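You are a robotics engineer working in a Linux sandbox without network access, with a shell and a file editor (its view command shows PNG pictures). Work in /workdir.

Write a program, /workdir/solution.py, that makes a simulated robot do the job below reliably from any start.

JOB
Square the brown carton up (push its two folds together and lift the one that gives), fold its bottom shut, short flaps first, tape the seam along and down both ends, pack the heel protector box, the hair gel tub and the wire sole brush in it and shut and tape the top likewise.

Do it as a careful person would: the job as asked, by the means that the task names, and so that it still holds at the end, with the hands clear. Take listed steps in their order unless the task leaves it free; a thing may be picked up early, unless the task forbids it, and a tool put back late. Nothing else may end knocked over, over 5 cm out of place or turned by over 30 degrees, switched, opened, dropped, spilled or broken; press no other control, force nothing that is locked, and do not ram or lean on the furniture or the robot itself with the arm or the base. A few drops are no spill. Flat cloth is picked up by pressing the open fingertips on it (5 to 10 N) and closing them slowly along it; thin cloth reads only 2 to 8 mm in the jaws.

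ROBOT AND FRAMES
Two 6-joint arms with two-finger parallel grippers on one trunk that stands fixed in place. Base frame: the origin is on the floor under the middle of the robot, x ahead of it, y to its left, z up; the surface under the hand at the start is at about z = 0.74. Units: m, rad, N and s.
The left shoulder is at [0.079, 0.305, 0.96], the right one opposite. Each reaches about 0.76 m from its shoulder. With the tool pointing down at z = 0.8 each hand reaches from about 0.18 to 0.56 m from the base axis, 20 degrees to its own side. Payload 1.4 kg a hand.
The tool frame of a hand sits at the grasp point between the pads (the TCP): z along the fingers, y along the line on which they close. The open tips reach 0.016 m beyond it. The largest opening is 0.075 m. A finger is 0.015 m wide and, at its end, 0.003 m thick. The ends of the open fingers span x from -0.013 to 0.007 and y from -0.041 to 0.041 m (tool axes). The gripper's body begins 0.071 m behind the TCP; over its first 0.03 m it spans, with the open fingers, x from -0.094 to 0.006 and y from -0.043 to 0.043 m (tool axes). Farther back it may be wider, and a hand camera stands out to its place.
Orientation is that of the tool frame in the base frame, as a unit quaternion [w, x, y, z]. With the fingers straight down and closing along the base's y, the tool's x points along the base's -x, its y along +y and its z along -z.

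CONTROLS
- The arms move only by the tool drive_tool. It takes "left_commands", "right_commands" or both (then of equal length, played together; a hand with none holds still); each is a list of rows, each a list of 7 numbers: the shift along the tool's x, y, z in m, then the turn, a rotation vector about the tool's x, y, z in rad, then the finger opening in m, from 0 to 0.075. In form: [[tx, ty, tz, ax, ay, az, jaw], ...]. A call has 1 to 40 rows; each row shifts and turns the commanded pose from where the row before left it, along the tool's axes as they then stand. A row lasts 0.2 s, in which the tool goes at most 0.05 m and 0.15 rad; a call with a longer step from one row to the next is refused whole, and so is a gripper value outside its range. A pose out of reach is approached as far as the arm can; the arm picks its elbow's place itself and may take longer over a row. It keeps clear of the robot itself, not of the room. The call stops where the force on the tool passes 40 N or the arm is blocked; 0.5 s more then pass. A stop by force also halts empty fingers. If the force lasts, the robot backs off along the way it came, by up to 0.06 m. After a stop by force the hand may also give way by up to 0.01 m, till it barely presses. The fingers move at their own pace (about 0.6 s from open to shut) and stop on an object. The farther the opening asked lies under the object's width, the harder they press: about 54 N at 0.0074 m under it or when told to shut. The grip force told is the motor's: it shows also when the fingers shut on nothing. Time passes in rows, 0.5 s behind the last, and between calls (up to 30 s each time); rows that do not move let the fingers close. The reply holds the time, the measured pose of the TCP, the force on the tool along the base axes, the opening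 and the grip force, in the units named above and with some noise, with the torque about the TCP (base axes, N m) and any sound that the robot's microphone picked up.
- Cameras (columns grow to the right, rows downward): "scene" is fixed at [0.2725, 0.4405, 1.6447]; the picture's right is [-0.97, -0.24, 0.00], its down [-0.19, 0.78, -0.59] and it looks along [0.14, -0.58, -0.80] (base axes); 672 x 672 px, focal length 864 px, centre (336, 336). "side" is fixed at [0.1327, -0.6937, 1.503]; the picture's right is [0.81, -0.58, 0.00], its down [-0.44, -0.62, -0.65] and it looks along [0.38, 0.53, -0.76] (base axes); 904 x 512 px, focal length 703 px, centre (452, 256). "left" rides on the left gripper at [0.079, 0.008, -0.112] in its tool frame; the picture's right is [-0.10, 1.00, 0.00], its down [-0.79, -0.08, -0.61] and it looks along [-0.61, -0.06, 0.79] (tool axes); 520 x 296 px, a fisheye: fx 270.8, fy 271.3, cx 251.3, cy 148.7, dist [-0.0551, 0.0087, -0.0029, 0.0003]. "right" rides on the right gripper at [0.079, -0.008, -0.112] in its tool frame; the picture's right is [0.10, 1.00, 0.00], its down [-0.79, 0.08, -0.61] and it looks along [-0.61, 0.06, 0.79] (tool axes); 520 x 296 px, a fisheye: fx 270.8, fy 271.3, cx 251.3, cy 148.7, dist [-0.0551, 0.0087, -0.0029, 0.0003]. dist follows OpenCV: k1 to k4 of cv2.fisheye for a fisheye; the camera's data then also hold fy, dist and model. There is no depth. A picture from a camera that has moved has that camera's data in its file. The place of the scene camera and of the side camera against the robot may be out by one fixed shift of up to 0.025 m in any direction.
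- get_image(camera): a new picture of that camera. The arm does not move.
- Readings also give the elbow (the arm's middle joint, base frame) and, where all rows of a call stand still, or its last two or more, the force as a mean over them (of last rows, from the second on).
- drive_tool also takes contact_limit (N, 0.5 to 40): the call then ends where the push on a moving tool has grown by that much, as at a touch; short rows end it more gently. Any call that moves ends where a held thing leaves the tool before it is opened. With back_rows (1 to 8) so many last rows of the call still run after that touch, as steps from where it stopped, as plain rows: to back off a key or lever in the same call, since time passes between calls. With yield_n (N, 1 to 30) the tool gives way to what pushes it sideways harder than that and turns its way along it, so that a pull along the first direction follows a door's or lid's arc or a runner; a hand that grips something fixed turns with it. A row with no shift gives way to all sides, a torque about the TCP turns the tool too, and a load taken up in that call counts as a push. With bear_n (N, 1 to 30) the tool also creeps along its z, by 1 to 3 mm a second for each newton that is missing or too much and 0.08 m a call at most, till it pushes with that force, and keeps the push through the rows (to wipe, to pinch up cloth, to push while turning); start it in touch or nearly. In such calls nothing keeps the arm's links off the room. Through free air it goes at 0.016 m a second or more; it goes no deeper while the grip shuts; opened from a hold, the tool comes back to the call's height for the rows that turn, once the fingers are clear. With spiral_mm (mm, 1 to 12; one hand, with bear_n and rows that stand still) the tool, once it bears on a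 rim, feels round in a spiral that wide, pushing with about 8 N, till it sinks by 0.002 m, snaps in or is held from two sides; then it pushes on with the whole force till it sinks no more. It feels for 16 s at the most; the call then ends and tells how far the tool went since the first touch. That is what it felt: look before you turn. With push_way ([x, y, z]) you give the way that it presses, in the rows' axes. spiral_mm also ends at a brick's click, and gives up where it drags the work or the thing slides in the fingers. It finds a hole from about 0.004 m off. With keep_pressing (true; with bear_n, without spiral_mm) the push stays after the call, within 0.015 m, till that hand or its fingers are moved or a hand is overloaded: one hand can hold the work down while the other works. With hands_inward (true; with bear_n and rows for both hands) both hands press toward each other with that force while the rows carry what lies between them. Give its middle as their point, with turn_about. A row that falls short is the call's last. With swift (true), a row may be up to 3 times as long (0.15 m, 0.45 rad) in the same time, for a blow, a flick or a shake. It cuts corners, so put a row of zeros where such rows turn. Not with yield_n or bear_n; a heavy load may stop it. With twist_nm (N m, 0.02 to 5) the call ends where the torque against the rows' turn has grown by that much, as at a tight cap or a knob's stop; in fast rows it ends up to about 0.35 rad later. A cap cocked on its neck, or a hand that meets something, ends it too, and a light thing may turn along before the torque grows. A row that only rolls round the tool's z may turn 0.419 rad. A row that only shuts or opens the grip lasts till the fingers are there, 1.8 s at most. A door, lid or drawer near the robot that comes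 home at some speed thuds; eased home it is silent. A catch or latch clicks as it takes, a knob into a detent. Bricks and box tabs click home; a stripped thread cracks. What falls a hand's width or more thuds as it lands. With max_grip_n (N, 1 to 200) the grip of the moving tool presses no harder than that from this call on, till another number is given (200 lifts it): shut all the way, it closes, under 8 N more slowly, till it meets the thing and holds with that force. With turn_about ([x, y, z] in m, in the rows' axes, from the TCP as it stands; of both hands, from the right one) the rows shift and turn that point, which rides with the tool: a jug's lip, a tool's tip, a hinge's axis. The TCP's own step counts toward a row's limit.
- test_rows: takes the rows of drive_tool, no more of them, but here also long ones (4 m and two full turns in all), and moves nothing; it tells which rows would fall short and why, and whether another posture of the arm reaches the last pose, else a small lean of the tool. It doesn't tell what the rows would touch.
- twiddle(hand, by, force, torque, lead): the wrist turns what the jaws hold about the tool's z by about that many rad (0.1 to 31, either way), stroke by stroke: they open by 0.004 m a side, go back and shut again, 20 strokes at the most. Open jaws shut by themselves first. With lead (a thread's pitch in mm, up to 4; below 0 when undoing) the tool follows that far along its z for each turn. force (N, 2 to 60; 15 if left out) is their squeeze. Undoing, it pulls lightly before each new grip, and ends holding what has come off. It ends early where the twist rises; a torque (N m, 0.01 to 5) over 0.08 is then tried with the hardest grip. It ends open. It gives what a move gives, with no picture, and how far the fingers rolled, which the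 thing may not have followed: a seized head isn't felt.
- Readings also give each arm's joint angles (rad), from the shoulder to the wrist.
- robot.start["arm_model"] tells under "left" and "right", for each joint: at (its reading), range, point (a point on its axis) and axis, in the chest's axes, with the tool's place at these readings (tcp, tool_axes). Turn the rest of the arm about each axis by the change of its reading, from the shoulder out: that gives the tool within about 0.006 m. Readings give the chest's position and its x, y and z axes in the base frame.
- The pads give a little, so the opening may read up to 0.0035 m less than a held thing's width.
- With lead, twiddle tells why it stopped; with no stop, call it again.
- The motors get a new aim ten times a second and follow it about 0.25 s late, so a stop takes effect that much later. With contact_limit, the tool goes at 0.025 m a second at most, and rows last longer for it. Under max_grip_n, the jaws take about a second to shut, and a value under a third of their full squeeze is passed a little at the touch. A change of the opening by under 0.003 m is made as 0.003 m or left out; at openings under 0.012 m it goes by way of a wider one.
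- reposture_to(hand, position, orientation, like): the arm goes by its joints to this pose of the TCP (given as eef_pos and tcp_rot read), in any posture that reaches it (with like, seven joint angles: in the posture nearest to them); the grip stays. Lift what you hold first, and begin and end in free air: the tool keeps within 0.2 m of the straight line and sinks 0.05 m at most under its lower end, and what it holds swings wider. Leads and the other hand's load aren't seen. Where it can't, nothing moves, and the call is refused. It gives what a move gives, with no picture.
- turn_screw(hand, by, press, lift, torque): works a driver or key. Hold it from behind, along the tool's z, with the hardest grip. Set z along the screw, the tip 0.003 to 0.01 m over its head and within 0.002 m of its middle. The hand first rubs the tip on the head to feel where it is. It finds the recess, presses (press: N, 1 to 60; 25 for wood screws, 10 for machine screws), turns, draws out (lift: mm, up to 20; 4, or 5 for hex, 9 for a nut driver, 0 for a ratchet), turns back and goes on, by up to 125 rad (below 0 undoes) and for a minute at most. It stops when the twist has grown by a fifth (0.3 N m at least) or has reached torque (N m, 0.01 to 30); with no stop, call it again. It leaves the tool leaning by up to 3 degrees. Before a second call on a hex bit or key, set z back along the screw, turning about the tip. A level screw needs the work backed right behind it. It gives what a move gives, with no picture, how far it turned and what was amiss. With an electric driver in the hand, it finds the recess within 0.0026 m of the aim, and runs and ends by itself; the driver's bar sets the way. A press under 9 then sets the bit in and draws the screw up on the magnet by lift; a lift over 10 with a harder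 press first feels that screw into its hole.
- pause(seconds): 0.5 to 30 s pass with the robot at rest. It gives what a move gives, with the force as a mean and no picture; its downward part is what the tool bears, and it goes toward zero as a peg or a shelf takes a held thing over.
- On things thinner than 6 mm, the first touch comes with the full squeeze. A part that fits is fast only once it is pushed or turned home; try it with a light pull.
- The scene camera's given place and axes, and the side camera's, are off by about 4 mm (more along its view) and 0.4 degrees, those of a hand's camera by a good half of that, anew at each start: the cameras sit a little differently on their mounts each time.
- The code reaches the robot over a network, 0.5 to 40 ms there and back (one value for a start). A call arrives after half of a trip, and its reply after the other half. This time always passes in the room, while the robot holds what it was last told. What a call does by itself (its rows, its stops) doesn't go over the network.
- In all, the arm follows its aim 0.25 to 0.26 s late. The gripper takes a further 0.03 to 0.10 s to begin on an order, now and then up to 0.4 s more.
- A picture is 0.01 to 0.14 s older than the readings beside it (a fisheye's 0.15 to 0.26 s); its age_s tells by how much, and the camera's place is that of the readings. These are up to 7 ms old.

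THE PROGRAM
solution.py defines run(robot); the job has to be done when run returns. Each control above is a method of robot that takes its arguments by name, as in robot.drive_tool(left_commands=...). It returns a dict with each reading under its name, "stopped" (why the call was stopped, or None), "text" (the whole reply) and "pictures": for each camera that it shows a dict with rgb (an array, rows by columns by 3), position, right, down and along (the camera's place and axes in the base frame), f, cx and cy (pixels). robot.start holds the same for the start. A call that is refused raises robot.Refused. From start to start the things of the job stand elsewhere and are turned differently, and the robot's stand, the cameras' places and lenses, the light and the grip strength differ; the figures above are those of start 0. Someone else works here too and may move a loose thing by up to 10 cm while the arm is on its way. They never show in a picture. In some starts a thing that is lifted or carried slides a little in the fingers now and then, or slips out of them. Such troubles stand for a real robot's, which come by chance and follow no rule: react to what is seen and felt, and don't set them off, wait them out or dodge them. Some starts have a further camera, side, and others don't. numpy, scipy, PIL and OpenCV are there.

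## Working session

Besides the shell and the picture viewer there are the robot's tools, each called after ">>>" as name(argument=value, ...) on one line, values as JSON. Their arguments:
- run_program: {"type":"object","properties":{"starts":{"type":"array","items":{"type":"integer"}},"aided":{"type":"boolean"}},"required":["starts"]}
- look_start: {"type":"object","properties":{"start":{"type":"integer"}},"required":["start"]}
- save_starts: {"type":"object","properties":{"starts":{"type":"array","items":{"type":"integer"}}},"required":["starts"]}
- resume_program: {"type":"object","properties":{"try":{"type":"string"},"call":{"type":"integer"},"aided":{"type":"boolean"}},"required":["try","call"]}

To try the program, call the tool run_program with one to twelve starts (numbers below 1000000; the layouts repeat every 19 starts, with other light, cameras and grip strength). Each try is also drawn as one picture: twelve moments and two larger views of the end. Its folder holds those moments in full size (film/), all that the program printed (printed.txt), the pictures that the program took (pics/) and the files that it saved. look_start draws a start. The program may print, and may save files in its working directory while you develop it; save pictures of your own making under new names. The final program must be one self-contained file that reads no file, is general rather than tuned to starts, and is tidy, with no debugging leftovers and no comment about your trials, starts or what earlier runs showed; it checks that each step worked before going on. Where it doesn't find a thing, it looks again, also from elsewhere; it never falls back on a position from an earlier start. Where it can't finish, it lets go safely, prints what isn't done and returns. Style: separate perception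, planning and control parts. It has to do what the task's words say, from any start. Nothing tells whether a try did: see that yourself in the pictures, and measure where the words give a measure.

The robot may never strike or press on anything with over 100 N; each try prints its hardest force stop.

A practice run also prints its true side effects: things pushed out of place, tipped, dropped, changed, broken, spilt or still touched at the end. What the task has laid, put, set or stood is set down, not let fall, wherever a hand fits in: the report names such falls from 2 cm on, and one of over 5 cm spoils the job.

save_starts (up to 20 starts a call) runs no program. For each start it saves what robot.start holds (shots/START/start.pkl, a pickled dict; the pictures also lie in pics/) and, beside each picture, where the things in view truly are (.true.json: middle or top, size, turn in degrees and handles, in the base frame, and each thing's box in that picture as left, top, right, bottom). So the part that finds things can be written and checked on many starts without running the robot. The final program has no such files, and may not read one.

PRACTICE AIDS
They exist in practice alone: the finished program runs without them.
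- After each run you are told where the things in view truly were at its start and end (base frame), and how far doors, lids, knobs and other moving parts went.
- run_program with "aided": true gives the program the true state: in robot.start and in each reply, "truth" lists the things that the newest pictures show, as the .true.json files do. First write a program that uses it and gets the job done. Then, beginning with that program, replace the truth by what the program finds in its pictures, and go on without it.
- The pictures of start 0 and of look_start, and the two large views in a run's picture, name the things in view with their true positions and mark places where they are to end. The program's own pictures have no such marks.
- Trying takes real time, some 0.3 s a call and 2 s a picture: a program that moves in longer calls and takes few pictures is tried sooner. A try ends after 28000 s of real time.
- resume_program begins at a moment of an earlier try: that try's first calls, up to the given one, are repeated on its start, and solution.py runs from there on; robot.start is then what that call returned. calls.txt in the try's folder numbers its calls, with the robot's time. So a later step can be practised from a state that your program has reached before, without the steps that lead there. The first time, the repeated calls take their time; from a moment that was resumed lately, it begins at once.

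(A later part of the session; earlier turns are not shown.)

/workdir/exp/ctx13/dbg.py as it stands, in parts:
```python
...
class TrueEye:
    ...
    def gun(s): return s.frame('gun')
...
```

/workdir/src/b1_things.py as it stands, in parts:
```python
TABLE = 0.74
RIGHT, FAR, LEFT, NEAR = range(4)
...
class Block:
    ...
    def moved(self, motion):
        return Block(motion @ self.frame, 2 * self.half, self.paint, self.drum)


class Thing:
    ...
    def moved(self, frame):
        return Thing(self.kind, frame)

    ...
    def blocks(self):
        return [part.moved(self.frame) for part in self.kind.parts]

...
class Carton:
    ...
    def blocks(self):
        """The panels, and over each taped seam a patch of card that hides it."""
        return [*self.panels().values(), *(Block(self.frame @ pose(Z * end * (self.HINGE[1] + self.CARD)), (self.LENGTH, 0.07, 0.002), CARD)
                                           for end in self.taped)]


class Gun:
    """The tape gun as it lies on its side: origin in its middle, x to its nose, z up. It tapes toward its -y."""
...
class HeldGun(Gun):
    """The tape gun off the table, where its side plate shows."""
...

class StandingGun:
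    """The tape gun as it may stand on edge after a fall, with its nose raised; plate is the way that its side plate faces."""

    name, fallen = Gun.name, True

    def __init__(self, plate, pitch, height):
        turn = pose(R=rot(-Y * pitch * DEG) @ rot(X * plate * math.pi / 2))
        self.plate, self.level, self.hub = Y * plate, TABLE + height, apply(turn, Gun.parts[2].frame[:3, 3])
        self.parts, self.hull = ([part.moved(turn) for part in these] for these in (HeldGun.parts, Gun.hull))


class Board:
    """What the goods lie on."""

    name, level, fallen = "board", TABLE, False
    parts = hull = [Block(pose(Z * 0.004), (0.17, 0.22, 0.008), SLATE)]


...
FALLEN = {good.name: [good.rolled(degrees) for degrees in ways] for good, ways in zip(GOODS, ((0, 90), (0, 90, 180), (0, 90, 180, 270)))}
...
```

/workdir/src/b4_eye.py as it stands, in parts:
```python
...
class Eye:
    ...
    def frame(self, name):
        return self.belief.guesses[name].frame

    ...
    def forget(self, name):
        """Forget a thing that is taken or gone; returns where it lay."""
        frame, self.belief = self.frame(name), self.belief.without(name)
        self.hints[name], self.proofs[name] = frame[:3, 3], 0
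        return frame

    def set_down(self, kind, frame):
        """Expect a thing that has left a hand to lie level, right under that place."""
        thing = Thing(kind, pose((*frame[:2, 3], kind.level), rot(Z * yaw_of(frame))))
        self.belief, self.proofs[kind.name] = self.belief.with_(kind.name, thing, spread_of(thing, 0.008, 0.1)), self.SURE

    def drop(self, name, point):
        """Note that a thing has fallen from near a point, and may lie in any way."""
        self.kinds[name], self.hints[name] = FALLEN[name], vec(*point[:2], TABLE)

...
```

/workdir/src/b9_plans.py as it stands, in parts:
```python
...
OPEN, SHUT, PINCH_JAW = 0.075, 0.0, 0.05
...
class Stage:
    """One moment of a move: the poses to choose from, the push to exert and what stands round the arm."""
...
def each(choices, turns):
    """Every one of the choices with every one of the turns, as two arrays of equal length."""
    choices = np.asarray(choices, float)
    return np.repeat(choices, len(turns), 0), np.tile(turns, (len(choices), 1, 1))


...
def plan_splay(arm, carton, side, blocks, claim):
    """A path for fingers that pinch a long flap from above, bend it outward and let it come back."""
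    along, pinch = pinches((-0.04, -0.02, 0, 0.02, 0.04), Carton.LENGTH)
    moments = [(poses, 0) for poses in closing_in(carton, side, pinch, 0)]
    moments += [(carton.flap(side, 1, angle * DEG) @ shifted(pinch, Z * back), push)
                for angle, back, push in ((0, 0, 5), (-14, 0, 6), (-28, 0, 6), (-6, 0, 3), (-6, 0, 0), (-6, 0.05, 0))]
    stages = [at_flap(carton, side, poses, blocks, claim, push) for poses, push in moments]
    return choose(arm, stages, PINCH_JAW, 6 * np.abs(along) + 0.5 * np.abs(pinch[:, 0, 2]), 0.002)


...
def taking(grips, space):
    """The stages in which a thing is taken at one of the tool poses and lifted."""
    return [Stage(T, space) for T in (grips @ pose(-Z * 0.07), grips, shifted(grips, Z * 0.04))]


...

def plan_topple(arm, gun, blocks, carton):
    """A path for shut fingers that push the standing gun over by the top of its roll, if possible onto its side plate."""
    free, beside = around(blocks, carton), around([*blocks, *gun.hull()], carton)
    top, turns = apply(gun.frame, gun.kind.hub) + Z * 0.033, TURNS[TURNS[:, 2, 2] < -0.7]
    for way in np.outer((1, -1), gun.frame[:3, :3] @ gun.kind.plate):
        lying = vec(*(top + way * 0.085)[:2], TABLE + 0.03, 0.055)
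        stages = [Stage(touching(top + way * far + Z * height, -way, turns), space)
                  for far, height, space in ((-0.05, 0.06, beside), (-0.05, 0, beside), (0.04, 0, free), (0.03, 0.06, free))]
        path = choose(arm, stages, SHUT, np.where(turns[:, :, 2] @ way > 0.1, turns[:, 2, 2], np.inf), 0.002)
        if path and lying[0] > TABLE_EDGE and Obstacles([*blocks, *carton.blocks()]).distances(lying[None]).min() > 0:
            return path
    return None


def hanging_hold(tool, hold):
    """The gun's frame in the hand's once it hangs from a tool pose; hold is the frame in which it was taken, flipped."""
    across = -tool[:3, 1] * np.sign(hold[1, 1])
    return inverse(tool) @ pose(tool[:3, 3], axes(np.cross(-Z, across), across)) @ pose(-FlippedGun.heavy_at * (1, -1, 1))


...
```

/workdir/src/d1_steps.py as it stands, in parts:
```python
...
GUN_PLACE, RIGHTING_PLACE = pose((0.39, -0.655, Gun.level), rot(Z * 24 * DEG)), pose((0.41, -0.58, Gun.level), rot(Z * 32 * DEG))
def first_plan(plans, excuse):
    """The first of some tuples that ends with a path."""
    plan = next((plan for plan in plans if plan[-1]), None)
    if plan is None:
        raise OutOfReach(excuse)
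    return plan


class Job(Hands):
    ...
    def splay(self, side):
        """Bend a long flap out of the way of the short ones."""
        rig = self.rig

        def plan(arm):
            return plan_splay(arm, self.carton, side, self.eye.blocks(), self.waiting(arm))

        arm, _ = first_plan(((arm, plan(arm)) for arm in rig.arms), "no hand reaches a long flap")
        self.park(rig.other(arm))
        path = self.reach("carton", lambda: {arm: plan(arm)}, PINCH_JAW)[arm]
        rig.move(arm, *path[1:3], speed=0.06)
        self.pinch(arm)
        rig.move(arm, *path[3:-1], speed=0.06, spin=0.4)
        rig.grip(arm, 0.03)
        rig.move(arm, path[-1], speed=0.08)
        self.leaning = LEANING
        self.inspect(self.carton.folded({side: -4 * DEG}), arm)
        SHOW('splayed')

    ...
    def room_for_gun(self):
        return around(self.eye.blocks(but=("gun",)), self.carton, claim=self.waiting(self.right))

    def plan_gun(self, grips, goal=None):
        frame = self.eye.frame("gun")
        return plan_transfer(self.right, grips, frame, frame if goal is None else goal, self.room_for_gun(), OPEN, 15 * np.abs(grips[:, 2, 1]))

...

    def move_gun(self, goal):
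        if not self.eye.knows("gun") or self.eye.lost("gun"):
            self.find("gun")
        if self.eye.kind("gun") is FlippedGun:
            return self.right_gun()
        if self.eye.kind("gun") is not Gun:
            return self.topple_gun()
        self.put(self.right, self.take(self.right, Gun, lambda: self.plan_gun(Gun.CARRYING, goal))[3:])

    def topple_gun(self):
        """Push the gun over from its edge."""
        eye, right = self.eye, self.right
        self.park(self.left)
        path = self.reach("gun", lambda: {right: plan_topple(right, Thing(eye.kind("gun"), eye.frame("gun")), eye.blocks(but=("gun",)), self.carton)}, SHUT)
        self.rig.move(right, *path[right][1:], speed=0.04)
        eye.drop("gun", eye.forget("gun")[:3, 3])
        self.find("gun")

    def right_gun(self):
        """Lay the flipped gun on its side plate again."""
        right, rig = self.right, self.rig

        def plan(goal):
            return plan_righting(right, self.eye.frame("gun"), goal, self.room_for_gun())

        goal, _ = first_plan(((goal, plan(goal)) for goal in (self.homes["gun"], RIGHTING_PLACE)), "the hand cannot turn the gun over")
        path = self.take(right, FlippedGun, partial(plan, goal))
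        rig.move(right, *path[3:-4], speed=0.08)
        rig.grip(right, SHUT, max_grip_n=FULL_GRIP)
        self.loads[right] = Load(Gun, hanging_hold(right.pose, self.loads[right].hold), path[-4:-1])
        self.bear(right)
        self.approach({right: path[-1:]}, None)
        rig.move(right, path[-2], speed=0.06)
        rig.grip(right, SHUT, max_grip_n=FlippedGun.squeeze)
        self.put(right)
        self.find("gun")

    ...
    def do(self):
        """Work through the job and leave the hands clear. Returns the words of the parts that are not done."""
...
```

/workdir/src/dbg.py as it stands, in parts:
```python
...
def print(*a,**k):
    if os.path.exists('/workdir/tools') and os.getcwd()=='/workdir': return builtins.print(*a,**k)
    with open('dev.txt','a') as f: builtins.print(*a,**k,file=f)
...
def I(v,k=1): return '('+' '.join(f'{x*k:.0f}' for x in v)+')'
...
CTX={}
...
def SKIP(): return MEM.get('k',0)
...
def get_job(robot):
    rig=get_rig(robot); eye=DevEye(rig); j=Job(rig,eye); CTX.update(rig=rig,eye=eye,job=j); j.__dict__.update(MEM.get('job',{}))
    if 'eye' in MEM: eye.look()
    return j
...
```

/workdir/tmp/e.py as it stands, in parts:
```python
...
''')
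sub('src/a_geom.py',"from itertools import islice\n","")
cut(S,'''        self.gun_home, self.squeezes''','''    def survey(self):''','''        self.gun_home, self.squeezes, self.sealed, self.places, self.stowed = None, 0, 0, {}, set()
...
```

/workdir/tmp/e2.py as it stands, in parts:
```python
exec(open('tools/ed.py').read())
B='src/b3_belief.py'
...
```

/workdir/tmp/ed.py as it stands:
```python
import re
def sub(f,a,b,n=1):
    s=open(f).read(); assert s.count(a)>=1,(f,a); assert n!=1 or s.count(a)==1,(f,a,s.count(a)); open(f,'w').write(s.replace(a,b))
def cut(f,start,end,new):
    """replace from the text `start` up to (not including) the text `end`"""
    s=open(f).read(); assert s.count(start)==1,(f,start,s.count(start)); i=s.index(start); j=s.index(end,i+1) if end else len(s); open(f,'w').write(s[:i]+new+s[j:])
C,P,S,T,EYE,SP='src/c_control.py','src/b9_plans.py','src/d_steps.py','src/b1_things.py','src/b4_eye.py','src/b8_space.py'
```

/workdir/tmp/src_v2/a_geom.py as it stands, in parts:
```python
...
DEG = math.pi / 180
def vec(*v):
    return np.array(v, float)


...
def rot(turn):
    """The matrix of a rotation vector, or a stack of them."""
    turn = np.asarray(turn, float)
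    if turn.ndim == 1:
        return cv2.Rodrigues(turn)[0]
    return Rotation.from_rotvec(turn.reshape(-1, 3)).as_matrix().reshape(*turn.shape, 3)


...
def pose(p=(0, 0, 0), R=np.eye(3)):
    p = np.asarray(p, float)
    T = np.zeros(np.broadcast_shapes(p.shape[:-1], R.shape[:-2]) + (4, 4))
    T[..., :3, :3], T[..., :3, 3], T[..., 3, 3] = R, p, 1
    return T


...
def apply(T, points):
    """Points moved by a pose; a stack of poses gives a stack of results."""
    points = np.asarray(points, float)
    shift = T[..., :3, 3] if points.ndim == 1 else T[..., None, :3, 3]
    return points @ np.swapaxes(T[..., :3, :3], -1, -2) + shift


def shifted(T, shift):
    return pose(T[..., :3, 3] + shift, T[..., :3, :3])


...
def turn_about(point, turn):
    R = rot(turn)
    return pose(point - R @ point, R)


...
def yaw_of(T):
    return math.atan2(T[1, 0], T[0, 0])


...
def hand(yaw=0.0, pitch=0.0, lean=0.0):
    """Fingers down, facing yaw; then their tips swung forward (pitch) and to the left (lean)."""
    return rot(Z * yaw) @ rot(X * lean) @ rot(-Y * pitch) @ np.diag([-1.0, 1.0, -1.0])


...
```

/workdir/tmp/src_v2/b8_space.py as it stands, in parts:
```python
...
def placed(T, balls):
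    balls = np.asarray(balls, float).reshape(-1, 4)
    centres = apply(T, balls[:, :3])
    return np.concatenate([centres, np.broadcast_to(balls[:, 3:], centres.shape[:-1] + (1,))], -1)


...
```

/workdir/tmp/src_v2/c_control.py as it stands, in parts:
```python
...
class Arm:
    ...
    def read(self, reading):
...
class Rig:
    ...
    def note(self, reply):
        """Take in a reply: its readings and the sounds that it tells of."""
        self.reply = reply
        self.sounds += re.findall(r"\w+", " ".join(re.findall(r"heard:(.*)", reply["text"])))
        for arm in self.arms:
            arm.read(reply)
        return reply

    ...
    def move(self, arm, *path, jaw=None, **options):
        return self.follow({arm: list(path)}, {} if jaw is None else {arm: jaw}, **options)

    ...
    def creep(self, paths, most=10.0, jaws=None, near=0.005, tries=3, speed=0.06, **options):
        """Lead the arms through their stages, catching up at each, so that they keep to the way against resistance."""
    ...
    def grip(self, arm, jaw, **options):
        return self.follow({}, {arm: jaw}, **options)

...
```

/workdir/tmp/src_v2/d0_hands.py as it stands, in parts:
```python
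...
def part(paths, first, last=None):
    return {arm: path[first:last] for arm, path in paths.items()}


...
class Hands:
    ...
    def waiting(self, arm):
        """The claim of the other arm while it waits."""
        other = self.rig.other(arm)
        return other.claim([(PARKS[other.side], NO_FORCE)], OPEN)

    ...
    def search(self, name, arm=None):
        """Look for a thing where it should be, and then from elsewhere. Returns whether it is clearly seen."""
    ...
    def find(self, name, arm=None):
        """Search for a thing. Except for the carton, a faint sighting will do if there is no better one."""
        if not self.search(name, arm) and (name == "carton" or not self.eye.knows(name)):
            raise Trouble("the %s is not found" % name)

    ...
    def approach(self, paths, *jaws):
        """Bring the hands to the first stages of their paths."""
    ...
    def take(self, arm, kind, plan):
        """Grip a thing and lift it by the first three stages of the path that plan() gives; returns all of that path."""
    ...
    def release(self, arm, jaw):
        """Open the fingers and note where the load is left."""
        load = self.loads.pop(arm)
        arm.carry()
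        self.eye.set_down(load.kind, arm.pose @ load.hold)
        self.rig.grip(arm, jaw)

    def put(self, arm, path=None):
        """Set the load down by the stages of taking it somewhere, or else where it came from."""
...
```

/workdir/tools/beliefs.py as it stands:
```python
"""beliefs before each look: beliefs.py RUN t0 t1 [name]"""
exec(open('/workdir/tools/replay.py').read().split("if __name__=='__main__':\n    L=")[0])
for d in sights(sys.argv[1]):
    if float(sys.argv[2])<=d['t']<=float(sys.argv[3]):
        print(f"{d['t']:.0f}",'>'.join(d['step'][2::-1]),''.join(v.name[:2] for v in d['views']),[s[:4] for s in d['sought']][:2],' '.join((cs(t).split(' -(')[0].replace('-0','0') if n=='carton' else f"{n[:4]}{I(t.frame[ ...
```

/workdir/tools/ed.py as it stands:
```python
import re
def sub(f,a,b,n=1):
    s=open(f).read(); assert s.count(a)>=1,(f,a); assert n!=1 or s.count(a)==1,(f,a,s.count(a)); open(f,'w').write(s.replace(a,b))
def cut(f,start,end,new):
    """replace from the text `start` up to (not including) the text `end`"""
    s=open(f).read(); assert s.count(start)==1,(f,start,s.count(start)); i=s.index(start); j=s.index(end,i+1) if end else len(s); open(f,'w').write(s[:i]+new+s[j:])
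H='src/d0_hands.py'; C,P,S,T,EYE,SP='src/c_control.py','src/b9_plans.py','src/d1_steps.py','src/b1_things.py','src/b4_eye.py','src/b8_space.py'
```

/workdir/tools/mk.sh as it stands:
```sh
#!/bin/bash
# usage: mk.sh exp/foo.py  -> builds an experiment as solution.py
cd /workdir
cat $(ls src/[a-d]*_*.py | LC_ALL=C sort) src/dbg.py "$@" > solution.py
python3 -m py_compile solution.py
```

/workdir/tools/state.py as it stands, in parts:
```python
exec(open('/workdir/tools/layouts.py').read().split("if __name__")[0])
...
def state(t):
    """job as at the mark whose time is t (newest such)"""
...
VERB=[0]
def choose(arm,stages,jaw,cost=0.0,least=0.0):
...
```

```bash
cd /workdir; cat > tmp/e3.py <<'E'
exec(open('tools/ed.py').read())
cut(T,'class StandingGun:','class Board:','''class StandingGun:
    """The tape gun as it may stand on edge after a fall, with its nose raised and its side plate toward its y (1) or away (-1)."""

    name, fallen, jaw, girth, squeeze, weight = Gun.name, True, Gun.jaw, 0.052, 40, Gun.weight

    def __init__(self, plate, pitch, height):
        turn = pose(R=rot(-Y * pitch * DEG) @ rot(X * plate * math.pi / 2))
        self.plate, self.level, self.grip = plate, TABLE + height, apply(turn, Gun.parts[2].frame[:3, 3]) + Z * 0.028
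        self.balls, self.heavy_at = placed(turn, Gun.balls), apply(turn, Gun.heavy_at)
        self.parts, self.hull = ([part.moved(turn) for part in these] for these in (HeldGun.parts, Gun.hull))


''')
cut(P,'def plan_topple(','def hanging_hold(','''def plan_topple(arm, gun, frame, goal, space):
    """A path that takes the standing gun by its roll, stands it beside a goal and tips it that way till it is about to fall on its plate."""
    grips = np.array([pose(gun.grip, hand(heading, pitch * DEG)) for heading in (0, math.pi) for pitch in range(-40, 41, 10)])
    turns, grips = each(np.arange(-60, 61, 15) * DEG, grips)
    stand = pose((*goal[:2, 3], gun.level), rot(np.outer(yaw_of(goal) + turns, Z))) @ pose(-Y * gun.plate * 0.07)
    foot = vec(0, gun.plate * 0.029, TABLE - gun.level)
    tipped = [stand @ turn_about(foot, -X * gun.plate * angle * DEG) @ grips for angle in (0, 17, 34, 50)]
    poses = [shifted(tipped[0], Z * 0.04), *tipped, tipped[-1] @ pose(-Z * 0.06)]
    return choose(arm, taking(frame @ grips, space) + [Stage(T, space) for T in poses], OPEN, 0.5 * np.abs(turns), 0.002)


''')
cut(S,'    def topple_gun(self):','    def right_gun(self):','''    def topple_gun(self):
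        """Tip the standing gun over onto its side plate."""
        eye, right, rig, kind = self.eye, self.right, self.rig, self.eye.kind("gun")
        path = self.take(right, kind, lambda: plan_topple(right, kind, eye.frame("gun"), RIGHTING_PLACE, self.room_for_gun()))
        self.approach({right: path[3:]}, None)
        rig.move(right, *path[4:-1], speed=0.06, spin=0.4)
        self.release(right, OPEN)
        rig.move(right, path[-1], speed=0.04)
        eye.drop("gun", eye.forget("gun")[:3, 3])
        self.find("gun")

''')
sub(P,'((0, 0, 5), (-14, 0, 6), (-28, 0, 6), (-6, 0, 3), (-6, 0, 0), (-6, 0.05, 0))]','((0, 0, 5), (-20, 0, 7), (-38, 0, 7), (-56, 0, 7), (-30, 0, 5), (-8, 0, 0), (-8, 0.05, 0))]')
sub(S,'''        rig.move(arm, *path[3:-1], speed=0.06, spin=0.4)
        rig.grip(arm, 0.03)
        rig.move(arm, path[-1], speed=0.08)
        self.leaning''','''        rig.creep({arm: path[3:-1]}, most=6, near=0.003, tries=2, spin=0.4)
        rig.grip(arm, 0.03)
        arm.trim = np.zeros(6)
        rig.move(arm, path[-1], speed=0.08)
        self.leaning''')
E
python3 tmp/e3.py; cat > tmp/t2.py <<'E'
exec(open('/workdir/tools/state.py').read())
j=state(335.1); k=FALLEN['gun']
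for kind in k[2:]:
  for x,y in ((0.553,-0.589),(0.45,-0.5),(0.38,-0.65),(0.6,-0.45)):
    out=[]
    for yaw in range(0,360,45):
        p=plan_topple(j.right,kind,pose((x,y,kind.level),rot(Z*(yaw+20)*DEG)),RIGHTING_PLACE,j.room_for_gun())
        out.append(p and (round(yaw_of(p[4][0])/DEG),j.right.note[0]))
    print(kind.plate,x,y,out)
j=state(725.2)
for side in (NEAR,FAR):
  for arm in j.rig.arms:
    p=plan_splay(arm,j.carton,side,j.eye.blocks(),j.waiting(arm)); print(side,arm.side,p and (arm.note,I(p[2][0][:3,3],1000),I(p[2][0][:3,2],100),I(p[6][0][:3,2],100)))
E
python3 tmp/t2.py
```

```text
Traceback (most recent call last):
  File "/workdir/tmp/t2.py", line 1, in <module>
    exec(open('/workdir/tools/state.py').read())
    ~~~~^^^^^^^^^^^^^^^^^^^^^^^^^^^^^^^^^^^^^^^^
  File "<string>", line 1, in <module>
  File "<string>", line 1, in <module>
  File "<string>", line 3, in <module>
  File "/workdir/src/b1_things.py", line 298, in <module>
    FALLEN[Gun.name] = [Gun, FlippedGun, StandingGun(-1, 21.4, 0.05), StandingGun(1, 6.5, 0.046)]
                                         ~~~~~~~~~~~^^^^^^^^^^^^^^^^
  File "/workdir/src/b1_things.py", line 246, in __init__
    self.balls, self.heavy_at = placed(turn, Gun.balls), apply(turn, Gun.heavy_at)
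                                ^^^^^^
NameError: name 'placed' is not defined. Did you mean: 'plate'?
```

```bash
cd /workdir; grep -n "^def placed" -A6 src/*.py; grep -n "^def apply" -B1 -A6 src/a_geom.py; python3 - <<'E'
import re
s=open('src/b8_space.py').read()
m=re.search(r'def placed\(.*?\n\n\n',s,re.S); f=m.group(0)
open('src/b8_space.py','w').write(s.replace(f,''))
a=open('src/a_geom.py').read()
m=re.search(r'def apply\(.*?\n\n\n',a,re.S)
open('src/a_geom.py','w').write(a.replace(m.group(0),m.group(0)+f))
E
head -12 src/b8_space.py; python3 tmp/t2.py
```

```text
src/b8_space.py:54:def placed(T, balls):
src/b8_space.py-55-    balls = np.asarray(balls, float).reshape(-1, 4)
src/b8_space.py-56-    centres = apply(T, balls[:, :3])
src/b8_space.py-57-    return np.concatenate([centres, np.broadcast_to(balls[:, 3:], centres.shape[:-1] + (1,))], -1)
src/b8_space.py-58-
src/b8_space.py-59-
src/b8_space.py-60-def apart(a, b):
55-
56:def apply(T, points):
57-    """Points moved by a pose; a stack of poses gives a stack of results."""
58-    points = np.asarray(points, float)
59-    shift = T[..., :3, 3] if points.ndim == 1 else T[..., None, :3, 3]
60-    return points @ np.swapaxes(T[..., :3, :3], -1, -2) + shift
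61-
62-


# =============================================================================
# Planning: the room that the arms need
# =============================================================================

class Body:
    """The links and the hand of one arm as balls: rows of x, y, z and radius."""

    UPRIGHT = vec(0, 0, math.pi / 2, 0, math.pi / 2, 0)
    # Link, and the ball's place ahead of and above the shoulder in the upright posture.
    LINKS = [(0, -0.02, -0.055, 0.06), (0, 0, 0, 0.05), (1, 0, 0.09, 0.04), (1, 0, 0.18, 0.04), (1, 0, 0.264, 0.052), (2, 0.05, 0.315, 0.048),
-1 0.553 -0.589 [None, None, None, None, None, None, (167, 0.15), (167, 0.52)]
-1 0.45 -0.5 [(167, 0.52), (152, 0.16), None, None, None, (152, 0.19), (167, 0.52), (167, 0.52)]
-1 0.38 -0.65 [(167, 0.52), None, None, None, None, (167, 0.49), (167, 0.52), (167, 0.52)]
-1 0.6 -0.45 [(167, 0.48), None, None, None, None, None, None, (167, 0.52)]
1 0.553 -0.589 [None, None, (77, 0.35), (77, 0.35), (77, 0.35), None, (-148, 0.17), (-148, 0.34)]
1 0.45 -0.5 [(-148, 0.34), (32, 0.18), (77, 0.27), (77, 0.35), (77, 0.35), (32, 0.21), (-148, 0.34), (-148, 0.34)]
1 0.38 -0.65 [(-148, 0.34), (-103, 0.37), (77, 0.35), (77, 0.35), (-103, 0.41), (-148, 0.34), (-148, 0.34), (-148, 0.34)]
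1 0.6 -0.45 [(-148, 0.34), None, None, (77, 0.35), (77, 0.35), None, None, (-148, 0.34)]
3 left ((0.62, 0.0175, 0.0181), '(411 -264 888)', '(38 -73 -57)', '(83 -46 -32)')
3 right ((0.27, 0.0384, 0.0401), '(411 -264 888)', '(-4 -13 -99)', '(75 35 -57)')
1 left ((0.35, 0.0271, 0.0271), '(515 -177 886)', '(37 -73 -57)', '(1 -95 -31)')
1 right None
```

```bash
cd /workdir; cat > tmp/e4.py <<'E'
exec(open('tools/ed.py').read())
cut(P,'def plan_topple(','def hanging_hold(','''def plan_topple(arm, gun, frame, goal, space):
    """A path that takes the standing gun by its roll, stands it beside a goal and tips it that way till it is about to fall on its plate.

    If the wrist does not go so far, the gun is only stood there and turned more nearly as the goal shows it.
    """
    grips = np.array([pose(gun.grip, hand(heading, pitch * DEG)) for heading in (0, math.pi) for pitch in range(-40, 41, 10)])
    foot = vec(0, gun.plate * 0.029, TABLE - gun.level)
    for angles, most in (((0, 17, 34, 50), 75), ((0,), 135)):
        turns, ways = each(np.arange(-most, most + 1, 15) * DEG, grips)
        stand = pose((*goal[:2, 3], gun.level), rot(np.outer(yaw_of(goal) + turns, Z))) @ pose(-Y * gun.plate * 0.07)
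        tipped = [stand @ turn_about(foot, -X * gun.plate * angle * DEG) @ ways for angle in angles]
        stages = [Stage(T, space) for T in (shifted(tipped[0], Z * 0.04), *tipped, tipped[-1] @ pose(-Z * 0.06))]
        path = choose(arm, taking(frame @ ways, space) + stages, OPEN, np.abs(turns), 0.002)
        if path:
            return path
    return None


''')
sub(S,'''        self.put(self.right, self.take(self.right, Gun, lambda: self.plan_gun(Gun.CARRYING, goal))[3:])
''','''        goals = [goal] + [RIGHTING_PLACE @ pose(R=rot(Z * turn * DEG)) for turn in (0, 40, -40, 80, -80, 120, -120)]
        grips, goal, _ = first_plan(((grips, goal, self.plan_gun(grips, goal)) for goal in goals
                                     for grips in (Gun.CARRYING, Gun.CARRYING @ pose(R=rot(Z * math.pi)))), "the hand cannot move the gun")
        self.put(self.right, self.take(self.right, Gun, lambda: self.plan_gun(grips, goal))[3:])
''')
sub(S,'''    def move_gun(self, goal):
''','''    def move_gun(self, goal):
        """Lay the gun at a goal, or else bring it to where and how that can be done."""
''')
E
python3 tmp/e4.py; cat > tmp/t2.py <<'E'
exec(open('/workdir/tools/state.py').read())
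j=state(335.1); k=FALLEN['gun']
for kind in k[2:]:
  for x,y in ((0.553,-0.589),(0.45,-0.5),(0.38,-0.65),(0.6,-0.45)):
    out=[]
    for yaw in range(0,360,45):
        p=plan_topple(j.right,kind,pose((x,y,kind.level),rot(Z*(yaw+20)*DEG)),RIGHTING_PLACE,j.room_for_gun())
        out.append(p and (len(p)>7,round(yaw_of(p[4][0])/DEG)))
    print(kind.plate,x,y,out)
goals = [GUN_PLACE] + [RIGHTING_PLACE @ pose(R=rot(Z * turn * DEG)) for turn in (0, 40, -40, 80, -80, 120, -120)]
for x,y in ((0.553,-0.589),(0.41,-0.58),(0.38,-0.65),(0.6,-0.45)):
    out=[]
    for yaw in range(0,360,45):
        j.eye.set_down(Gun,pose((x,y,0.77),rot(Z*(yaw+20)*DEG)))
        out.append(next(((i,h) for i,g in enumerate(goals) for h,grips in enumerate((Gun.CARRYING, Gun.CARRYING @ pose(R=rot(Z * math.pi)))) if j.plan_gun(grips,g)),None))
    print(x,y,out)
E
python3 tmp/t2.py
```

```text
-1 0.553 -0.589 [None, None, (False, 62), (False, 62), (False, 77), None, (True, 167), (True, 167)]
-1 0.45 -0.5 [(True, 167), (True, 167), (False, 47), (False, 47), (False, 47), (True, 167), (True, 167), (True, 167)]
-1 0.38 -0.65 [(True, 167), (True, 137), (False, 47), (False, 47), (True, 137), (True, 167), (True, 167), (True, 167)]
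-1 0.6 -0.45 [(True, 167), None, None, (False, 62), (False, 62), None, None, (True, 167)]
1 0.553 -0.589 [None, None, (True, 77), (True, 77), (True, 77), None, (True, -148), (True, -148)]
1 0.45 -0.5 [(True, -148), (True, 32), (True, 77), (True, 77), (True, 77), (True, 32), (True, -148), (True, -148)]
1 0.38 -0.65 [(True, -148), (True, -103), (True, 77), (True, 77), (True, -103), (True, -148), (True, -148), (True, -148)]
1 0.6 -0.45 [(True, -148), None, None, (True, 77), (True, 77), None, None, (True, -148)]
0.553 -0.589 [(0, 0), None, None, None, None, (3, 0), (0, 0), (0, 0)]
0.41 -0.58 [(0, 0), (0, 0), (0, 1), (0, 1), (0, 1), (0, 0), (0, 0), (0, 0)]
0.38 -0.65 [(0, 0), (0, 0), (0, 1), (0, 1), (0, 0), (0, 0), (0, 0), (0, 0)]
0.6 -0.45 [(0, 0), (0, 0), None, None, None, (2, 0), (3, 0), (0, 0)]
```

```bash
cd /workdir; cat > tmp/e5.py <<'E'
exec(open('tools/ed.py').read())
sub(P,'''    grips = np.array([pose(gun.grip, hand(heading, pitch * DEG)) for heading in (0, math.pi) for pitch in range(-40, 41, 10)])
''','''    leans, grips = each(np.arange(-18, 19, 6) * DEG, np.array([pose(gun.grip, hand(heading, pitch * DEG))
                                                               for heading in (0, math.pi) for pitch in range(-40, 41, 10)]))
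    leaning = pose(gun.grip, rot(np.outer(leans, X)) @ grips[:, :3, :3])  # the gun leans with the fingers as they shut
''')
sub(P,'''        turns, ways = each(np.arange(-most, most + 1, 15) * DEG, grips)
''','''        turns, which = each(np.arange(-most, most + 1, 15) * DEG, np.arange(len(grips)))
''')
sub(P,'''-X * gun.plate * angle * DEG) @ ways for angle in angles]''','''-X * gun.plate * angle * DEG) @ grips[which] for angle in angles]''')
sub(P,'''taking(frame @ ways, space) + stages, OPEN, np.abs(turns), 0.002)''','''taking(frame @ leaning[which], space) + stages, OPEN, np.abs(turns) + 6 * np.abs(leans[which]), 0.002)''')
E
python3 tmp/e5.py; grep -n "^def each" -A5 src/b9_plans.py; sed -i '/^goals = /,$d' tmp/t2.py; python3 tmp/t2.py
```

```text
80:def each(choices, turns):
81-    """Every one of the choices with every one of the turns, as two arrays of equal length."""
82-    choices = np.asarray(choices, float)
83-    return np.repeat(choices, len(turns), 0), np.tile(turns, (len(choices), 1, 1))
84-
85-Traceback (most recent call last):
  File "/workdir/tmp/t2.py", line 7, in <module>
    p=plan_topple(j.right,kind,pose((x,y,kind.level),rot(Z*(yaw+20)*DEG)),RIGHTING_PLACE,j.room_for_gun())
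  File "/workdir/src/b9_plans.py", line 601, in plan_topple
    tipped = [stand @ turn_about(foot, -X * gun.plate * angle * DEG) @ grips[which] for angle in angles]
              ~~~~~~~~~~~~~~~~~~~~~~~~~~~~~~~~~~~~~~~~~~~~~~~~~~~~~~~^~~~~~~~~~~~~~
ValueError: operands could not be broadcast together with remapped shapes [original->remapped]: (1386,4,4)->(1386,newaxis,newaxis) (11,1,126,4,4)->(11,1,126,newaxis,newaxis)  and requested shape (4,4)
```

```bash
cd /workdir; cat > tmp/e6.py <<'E'
exec(open('tools/ed.py').read())
sub(P,'''        turns, which = each(np.arange(-most, most + 1, 15) * DEG, np.arange(len(grips)))
''','''        turns, which = (a.ravel() for a in np.meshgrid(np.arange(-most, most + 1, 15) * DEG, range(len(grips))))
''')
E
python3 tmp/e6.py; python3 tmp/t2.py;  cat > exp/r.py <<'E'
def run(robot):
    j=get_job(robot); CTX.update(most=2,upto=9 if SKIP()>4 else 4)
    if len(j.eye.kinds['gun'])>1: j.eye.kinds['gun']=FALLEN['gun']
    def stop(*a): raise SystemExit
    j.fold_right_flap=j.clamp=stop
    try: builtins.print('LEFT',j.do()[:1])
    except SystemExit: builtins.print('stopped at task',SKIP())
E
tools/mk.sh exp/r.py
```

```text
-1 0.553 -0.589 [(True, 167), (True, 137), (False, 62), (False, 62), (False, 77), (True, 167), (True, 167), (True, 167)]
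-1 0.45 -0.5 [(True, 167), (True, 167), (False, 47), (False, 47), (False, 47), (True, 167), (True, 167), (True, 167)]
-1 0.38 -0.65 [(True, 167), (True, 137), (False, 47), (False, 47), (True, 137), (True, 167), (True, 167), (True, 167)]
-1 0.6 -0.45 [(True, 167), (True, 167), (False, 47), (False, 62), (False, 62), (True, 137), (True, 167), (True, 167)]
1 0.553 -0.589 [(True, -148), (True, -178), (True, 77), (True, 77), (True, 77), (True, -148), (True, -148), (True, -148)]
1 0.45 -0.5 [(True, -148), (True, 32), (True, 77), (True, 77), (True, 77), (True, 32), (True, -148), (True, -148)]
1 0.38 -0.65 [(True, -148), (True, -103), (True, 77), (True, 77), (True, -103), (True, -148), (True, -148), (True, -148)]
1 0.6 -0.45 [(True, -148), (True, -148), (True, 92), (True, 77), (True, 77), (True, -178), (True, -148), (True, -148)]
```

>>> resume_program(try="119_start122", call=305)

```text
start 122: the program ran to its end; ended at 471 s after 108 calls; force stops 0; side effects: tape gun is still touched; picture: runs/123_start122/film.png
truly, at the start (base frame, m): brown carton middle [0.475, -0.103, 0.742], turned -110.0 degrees; heel protector box middle [0.516, 0.125, 0.764], turned 3.0 degrees; brown carton inside top [0.436, -0.089, 0.808], turned -110.0 degrees; hair gel tub middle [0.452, 0.201, 0.766], turned 0.0 degrees; wire sole brush middle [0.492, 0.28, 0.761], turned -3.0 degrees; brown carton back bottom flap middle [0.355, -0.198, 0.75], turned to 0.0 degrees (shut 90.0, open 0.0); brown carton right bottom flap middle [0.347, -0.232, 0.744], turned to -0.0 degrees (shut 90.0, open 0.0); brown carton front bottom flap middle [0.399, -0.075, 0.742], turned to 0.0 degrees (shut 90.0, open 0.0); brown carton left bottom flap middle [0.414, -0.044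, 0.748], turned to 0.0 degrees (shut 90.0, open 0.0); brown carton back wall middle [0.432, -0.225, 0.75], turned to 178.0 degrees (shut 90.0, open 0.0); brown carton right wall middle [0.42, -0.258, 0.744], turned to 2.0 degrees (shut 90.0, open 0.0); brown carton left wall middle [0.487, -0.07, 0.748], turned to 2.0 degrees (shut 90.0, open 0.0); brown carton back top flap middle [0.508, -0.252, 0.75], turned to 0.0 degrees (shut 90.0, open 0.0); brown carton right top flap middle [0.493, -0.284, 0.744], turned to -0.0 degrees (shut 90.0, open 0.0); brown carton front top flap middle [0.552, -0.13, 0.742], turned to 0.0 degrees (shut 90.0, open 0.0); brown carton left top flap middle [0.56, -0.096, 0.748], turned to 0.0 degrees (shut 90.0, open 0.0)
truly, at the end (base frame, m): brown carton middle [0.374, -0.252, 0.854], turned -53.0 degrees; heel protector box middle [0.516, 0.125, 0.764], turned 3.0 degrees; brown carton inside top [0.427, -0.212, 0.896], turned -53.0 degrees; hair gel tub middle [0.452, 0.201, 0.766], turned 0.0 degrees; wire sole brush middle [0.492, 0.28, 0.761], turned -3.0 degrees; red tape gun middle [0.397, -0.662, 0.802], turned 25.0 degrees; goods board middle [0.492, 0.198, 0.744], turned 0.0 degrees; brown carton right top flap middle [0.49, -0.294, 0.777], turned to 0.2 degrees (shut 90.0, open 0.0); brown carton right wall middle [0.49, -0.294, 0.854], turned to 88.2 degrees (shut 90.0, open 0.0); felt tray middle [0.02, -0.95, 0.755], turned 90.0 degrees; massage ball middle [-0.014, -0.916, 0.776], turned 90.0 degrees; brown carton front top flap middle [0.374, -0.252, 0.773], turned to 0.2 degrees (shut 90.0, open 0.0)
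truly, parts that move: brown carton back bottom flap turns from 90 (shut) to 0 (open) degrees: 0 at the start, 0 to 51.6 on the way, 51.6 at the end; brown carton right bottom flap turns from 90 (shut) to 0 (open) degrees: -0 at the start, -0 to 88 on the way, 88 at the end; brown carton front bottom flap turns from 90 (shut) to 0 (open) degrees: 0 at the start, 0 to 52.4 on the way, 52.4 at the end; brown carton left bottom flap turns from 90 (shut) to 0 (open) degrees: 0 at the start, 0 to 88 on the way, 88 at the end; brown carton back wall turns from 90 (shut) to 0 (open) degrees: 178 at the start, 91.8 to 178 on the way, 91.8 at the end; brown carton right wall turns from 90 (shut) to 0 (open) degrees: 2 at the start, 2 to 88.2 on the way, 88.2 at the end; brown carton left wall turns from 90 (shut) to 0 (open) degrees: 2 at the start, 2 to 88.2 on the way, 88.2 at the end; brown carton back top flap turns from 90 (shut) to 0 (open) degrees: 0 at the start, 0 to 0.9 on the way, 0.9 at the end
stopped at task 3
```

>>> resume_program(try="119_start127", call=659)

```text
start 127: the program ran to its end; ended at 814 s after 86 calls; force stops 0; side effects: none; picture: runs/124_start127/film.png
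truly, at the start (base frame, m): brown carton middle [0.476, -0.146, 0.742], turned -74.0 degrees; heel protector box middle [0.394, 0.05, 0.764], turned -67.0 degrees; brown carton inside top [0.436, -0.158, 0.808], turned -74.0 degrees; hair gel tub middle [0.442, 0.137, 0.766], turned -70.0 degrees; wire sole brush middle [0.53, 0.126, 0.761], turned -73.0 degrees; brown carton left bottom flap middle [0.392, -0.133, 0.748], turned to 0.0 degrees (shut 90.0, open 0.0); brown carton front bottom flap middle [0.398, -0.168, 0.742], turned to 0.0 degrees (shut 90.0, open 0.0); brown carton left wall middle [0.467, -0.112, 0.748], turned to 2.0 degrees (shut 90.0, open 0.0); brown carton back bottom flap middle [0.433, -0.293, 0.75], turned to 0.0 degrees (shut 90.0, open 0.0); brown carton right bottom flap middle [0.446, -0.326, 0.744], turned to -0.0 degrees (shut 90.0, open 0.0); brown carton back wall middle [0.511, -0.271, 0.75], turned to 178.0 degrees (shut 90.0, open 0.0); brown carton left top flap middle [0.541, -0.091, 0.748], turned to 0.0 degrees (shut 90.0, open 0.0); brown carton front top flap middle [0.555, -0.124, 0.742], turned to 0.0 degrees (shut 90.0, open 0.0); brown carton back top flap middle [0.59, -0.249, 0.75], turned to 0.0 degrees (shut 90.0, open 0.0); goods board middle [0.453, 0.098, 0.744], turned -70.0 degrees
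truly, at the end (base frame, m): brown carton middle [0.524, -0.178, 0.791], turned -54.0 degrees; hair gel tub middle [0.475, -0.289, 0.766], turned 130.0 degrees; wire sole brush middle [0.479, -0.23, 0.761], turned 124.0 degrees; brown carton left top flap middle [0.43, -0.162, 0.838], turned to 84.5 degrees (shut 90.0, open 0.0); brown carton left wall middle [0.41, -0.135, 0.791], turned to 89.0 degrees (shut 90.0, open 0.0); brown carton back top flap middle [0.415, -0.259, 0.871], turned to -1.4 degrees (shut 90.0, open 0.0); brown carton front top flap middle [0.525, -0.177, 0.873], turned to -4.1 degrees (shut 90.0, open 0.0); brown carton back wall middle [0.416, -0.258, 0.79], turned to 91.0 degrees (shut 90.0, open 0.0); red tape gun middle [0.393, -0.658, 0.769], turned 25.0 degrees; brown carton right top flap middle [0.523, -0.293, 0.867], turned to 17.4 degrees (shut 90.0, open 0.0); goods board middle [0.453, 0.098, 0.744], turned -70.0 degrees; brown carton right wall middle [0.529, -0.301, 0.791], turned to 89.0 degrees (shut 90.0, open 0.0); brown carton right bottom flap middle [0.51, -0.274, 0.746], turned to 89.6 degrees (shut 90.0, open 0.0)
truly, parts that move: brown carton left bottom flap turns from 90 (shut) to 0 (open) degrees: 0 at the start, 0 to 89.6 on the way, 89.6 at the end; brown carton front bottom flap turns from 90 (shut) to 0 (open) degrees: 0 at the start, 0 to 89.6 on the way, 89.5 at the end; brown carton left wall turns from 90 (shut) to 0 (open) degrees: 2 at the start, 2 to 89 on the way, 89 at the end; brown carton back bottom flap turns from 90 (shut) to 0 (open) degrees: 0 at the start, 0 to 0 on the way, 0 at the end; brown carton right bottom flap turns from 90 (shut) to 0 (open) degrees: -0 at the start, -0 to 89.6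 on the way, 89.6 at the end; brown carton back wall turns from 90 (shut) to 0 (open) degrees: 178 at the start, 91 to 178 on the way, 91 at the end; brown carton left top flap turns from 90 (shut) to 0 (open) degrees: 0 at the start, -23.5 to 156 on the way, 84.5 at the end; brown carton front top flap turns from 90 (shut) to 0 (open) degrees: 0 at the start, -4.2 to 0 on the way, -4.1 at the end
stopped at task 8
```

```bash
cd /workdir; for r in $(ls runs | grep "^12[34]_"); do echo == $r; cut -c1-170 runs/$r/dev.txt | head -30; done
```

```text
== 123_start122
resume at [335.1      0.3316   0.3029   1.0387   0.3237  -0.2383   1.0167] nearest 0.000387298334620699
took gun 0.0578
<t393.1 c349> took gun 0.0578
<t434.2 c374> took gun 0.022
<t456.9 c399> took gun 0.022
== 124_start127
resume at [725.2      0.3255   0.3045   1.0452   0.3619  -0.2481   1.0051] nearest 0.00022360679775006604
Done: packing the wire sole brush
[splayed] ?
<t757.2 c693> [both] ?
[sheared] ?
[square] ?
[turned 0.0025] ?
[braced] ?
[pinched 0.0244] ?
[creased] ?
<t814.5 c745> 
```

```bash
cd /workdir; for s in 117 123 126 128; do echo "=== $s"; grep "did not work\|@t\|elsewhere\|BUG\|tints\|release\|nudge \|relayed\|raked" runs/119_start$s/dev.txt | cut -c1-150 | head -30; done; tools/mk.sh exp/all.py; cat exp/all.py; timeout 200 python3 -u tools/dry.py 3 2>&1 | tail -5
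```

```text
=== 117
<t87.7 c81> A step did not work: stopped in row 5 (right hand): the force on the tool passed its limit at 40 N (the readings are from after the stop);
   @t99.4 square_up>squeeze>_logged>follow 
<t438.1 c384> tints [0.2, 0.17, 0.16, 0.19, 0.15]
nudge left (3, 0.074, np.float64(0.06)) c(456 -193 853) yaw-70 z(-1 -3 100) sk1 +(90 90 90 90) -(-1 2 1 -1)
relayed heel protector box (369 -2 740)
release (-26 -15 -23) (-3 1 -4)
release (61 -17 -23) (1 -1 -0)
release (34 40 -26) (-2 -2 -2)
<t935.9 c834> tints [0.17, 0.13, 0.16, 0.13, 0.15]
=== 123
<t81.2 c78> A step did not work: stopped in row 4 (right hand): the force on the tool passed its limit at 40 N (the readings are from after the stop);
   @t92.3 square_up>squeeze>_logged>follow 
<t419.7 c374> tints [0.17, 0.17, 0.17, 0.16, 0.15]
nudge left (2, 0.048100000000000004, np.float64(0.075)) c(462 -253 853) yaw-70 z(0 -0 100) sk0 +(90 90 90 90) -(-0 0 -0 3)
relayed heel protector box (389 -19 740)
release (-25 -13 -22) (-5 0 -4)
release (63 -15 -22) (-2 -1 -1)
relayed wire sole brush (351 -21 740)
release (35 42 -26) (-4 -3 -2)
<t960.2 c854> tints [0.17, 0.15, 0.17, 0.15, 0.14]
=== 126
<t86.5 c79> A step did not work: no fold gives
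   @t111.6 square_up>squeeze 
<t126.0 c112> A step did not work: stopped in row 5 (right hand): the force on the tool passed its limit at 40 N (the readings are from after the stop
   @t139.7 square_up>squeeze>_logged>follow 
<t188.6 c162> A step did not work: stopped in row 5 (left hand): the force on the tool passed its limit at 40 N (the readings are from after the stop)
   @t201.6 square_up>squeeze>_logged>follow 
<t531.0 c461> tints [0.18, 0.16, 0.16, 0.18, 0.18]
A step did not work: the hands cannot get there
   @t598.8 turn_over>carry>slide>reach>approach the hands cannot get there
relayed heel protector box (371 -81 740)
release (-25 -13 -22) (-5 0 -5)
release (62 -16 -21) (-0 0 -2)
release (36 44 -24) (-5 -2 -3)
<t1053.7 c928> tints [0.17, 0.17, 0.16, 0.12, None]
=== 128
<t82.5 c79> A step did not work: stopped in row 4 (right hand): the force on the tool passed its limit at 40 N (the readings are from after the stop);
   @t94.8 square_up>squeeze>_logged>follow 
<t111.9 c107> A step did not work: stopped in row 3 (left hand): the force on the tool passed its limit at 40 N (the readings are from after the stop)
   @t123.6 square_up>squeeze>_logged>follow 
<t459.6 c415> tints [0.19, 0.15, 0.16, 0.07, None]
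<t505.6 c466> tints [0.19, 0.15, 0.17, 0.07, None]
<t640.9 c586> tints [0.19, 0.15, 0.17, 0.07, None]
nudge left (2, 0.048100000000000004, np.float64(0.06)) c(454 -243 854) yaw-68 z(-1 -2 100) sk1 +(90 90 90 90) -(0 2 0 -0)
relayed heel protector box (369 2 740)
release (-28 -17 -22) (-0 0 -5)
release (62 -18 -22) (1 1 -0)
relayed wire sole brush (292 -1 741)
release (35 38 -15) (-1 -1 -2)
<t1179.2 c1072> tints [0.15, 0.15, 0.13, 0.05, None]
<t1325.4 c1193> tints [0.15, 0.15, 0.14, 0.04, None]
<t1474.3 c1317> tints [0.15, 0.14, 0.14, 0.05, None]
A step did not work: the gun is not where it was
   @t1501.9 move_gun>take 
def run(robot):
    CTX.update(most=7,upto=99)
    j=get_job(robot)
    try: builtins.print('LEFT',j.do()[:1])
    except SystemExit: builtins.print('stopped at task',SKIP())
3 (0 0 0) (0 0 0) [relay heel][] 379 calls 641 s; cpu 26 
```

```bash
cd /workdir; sed -n '/t459.6/,/t640.9/p;/t1179/,/t1474/p' runs/119_start128/dev.txt | cut -c1-100 | tr '\n' ';' | cut -c1-1500; echo; grep -B12 "t459.6" runs/119_start128/dev.txt | tr '\n' ';'; grep -B12 "t1179" runs/119_start128/dev.txt | tr '\n' ';'; python3 tools/beliefs.py 119_start128 1170 1200 cart | cut -c1-100; python3 tmp/tint.py 119_start128 1190 1195 | tail -3; python3 - <<'E'
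import cv2
im=cv2.imread('/workdir/tmp/a.png'); cv2.imwrite('/workdir/tmp/a1.png',cv2.resize(im,None,fx=0.7,fy=0.7,interpolation=cv2.INTER_AREA))
E
```

```text
<t459.6 c415> tints [0.19, 0.15, 0.16, 0.07, None];took gun 0.0218;<t505.6 c466> tints [0.19, 0.15, 0.17, 0.07, None];took gun 0.0218;[clamp] ?;held ('(-2 -1 -0)', '(0 1 -1)');felt (0 -0 -0);felt (-0 -0 3);felt (0 0 -4);felt (-2 3 0);felt (-0 0 0);  <snap>[taped] ?;<t640.9 c586> tints [0.19, 0.15, 0.17, 0.07, None];<t1179.2 c1072> tints [0.15, 0.15, 0.13, 0.05, None];took gun 0.0218;[clamp] ?;held ('(-3 -2 -2)', '(-1 1 -1)');felt (-0 0 0);felt (-0 -0 3);felt (0 0 -3);felt (-1 2 0);felt (-0 0 0);  <snap, rip>  <snap>[taped] ?;<t1325.4 c1193> tints [0.15, 0.15, 0.14, 0.04, None];took gun 0.0218;[clamp] ?;held ('(-2 -3 -2)', '(-1 1 -1)');  <snap, rip>felt (0 -0 -0);felt (-0 -0 2);felt (0 0 -3);felt (-8 10 0);  <snap, rip, snap, rip>felt (-1 1 0);  <snap, rip>  <snap>[taped] ?;<t1474.3 c1317> tints [0.15, 0.14, 0.14, 0.05, None];

[creased] ?;<t272.5 c255> [trapped] ?;<t312.4 c291> [rolled] ?;<t333.9 c310> took gun 0.0218;[clamp] ?;held None;felt (-1 2 -0);  <snap>felt (-0 -0 10);felt (0 0 -5);felt (-2 3 0);felt (0 -0 -0);  <snap>[taped] ?;<t459.6 c415> tints [0.19, 0.15, 0.16, 0.07, None];[creased] ?;<t993.9 c915> [trapped] ?;<t1035.5 c953> [rolled] ?;<t1057.6 c972> took gun 0.0218;[clamp] ?;held ('(-1 -2 -0)', '(-0 1 -2)');felt (2 -3 0);felt (-0 -0 4);felt (0 0 -6);felt (-8 11 0);felt (-5 7 0);  <snap>[taped] ?;<t1179.2 c1072> tints [0.15, 0.15, 0.13, 0.05, None];1176 shut>tape>put scsiri [] c(473 -210 789) yaw-54 z(1 -2 100) sk0 +(90 90 90 90)
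1186 find>search>view scsileri ['cart'] c(484 -228 790) yaw-52 z(1 -3 100) sk0 +(90 90 90 90)
1192 shut>tape_is_on>view scsileri [] c(484 -228 789) yaw-52 z(0 -2 100) sk0 +(90 90 90 90)
1197 shut>tape_is_on>view scsileri [] c(484 -228 789) yaw-52 z(0 -2 100) sk0 +(90 90 90 90)
1192.2 c(484 -228 789) yaw-52 z(0 -2 100) sk0 +(90 90 90 90) -(90 90 90 90) (np.float64(0.5022873078183089), 1092)
1197.3 c(484 -228 789) yaw-52 z(0 -2 100) sk0 +(90 90 90 90) -(90 90 90 90) (np.float64(0.5073618322641347), 1002)
```

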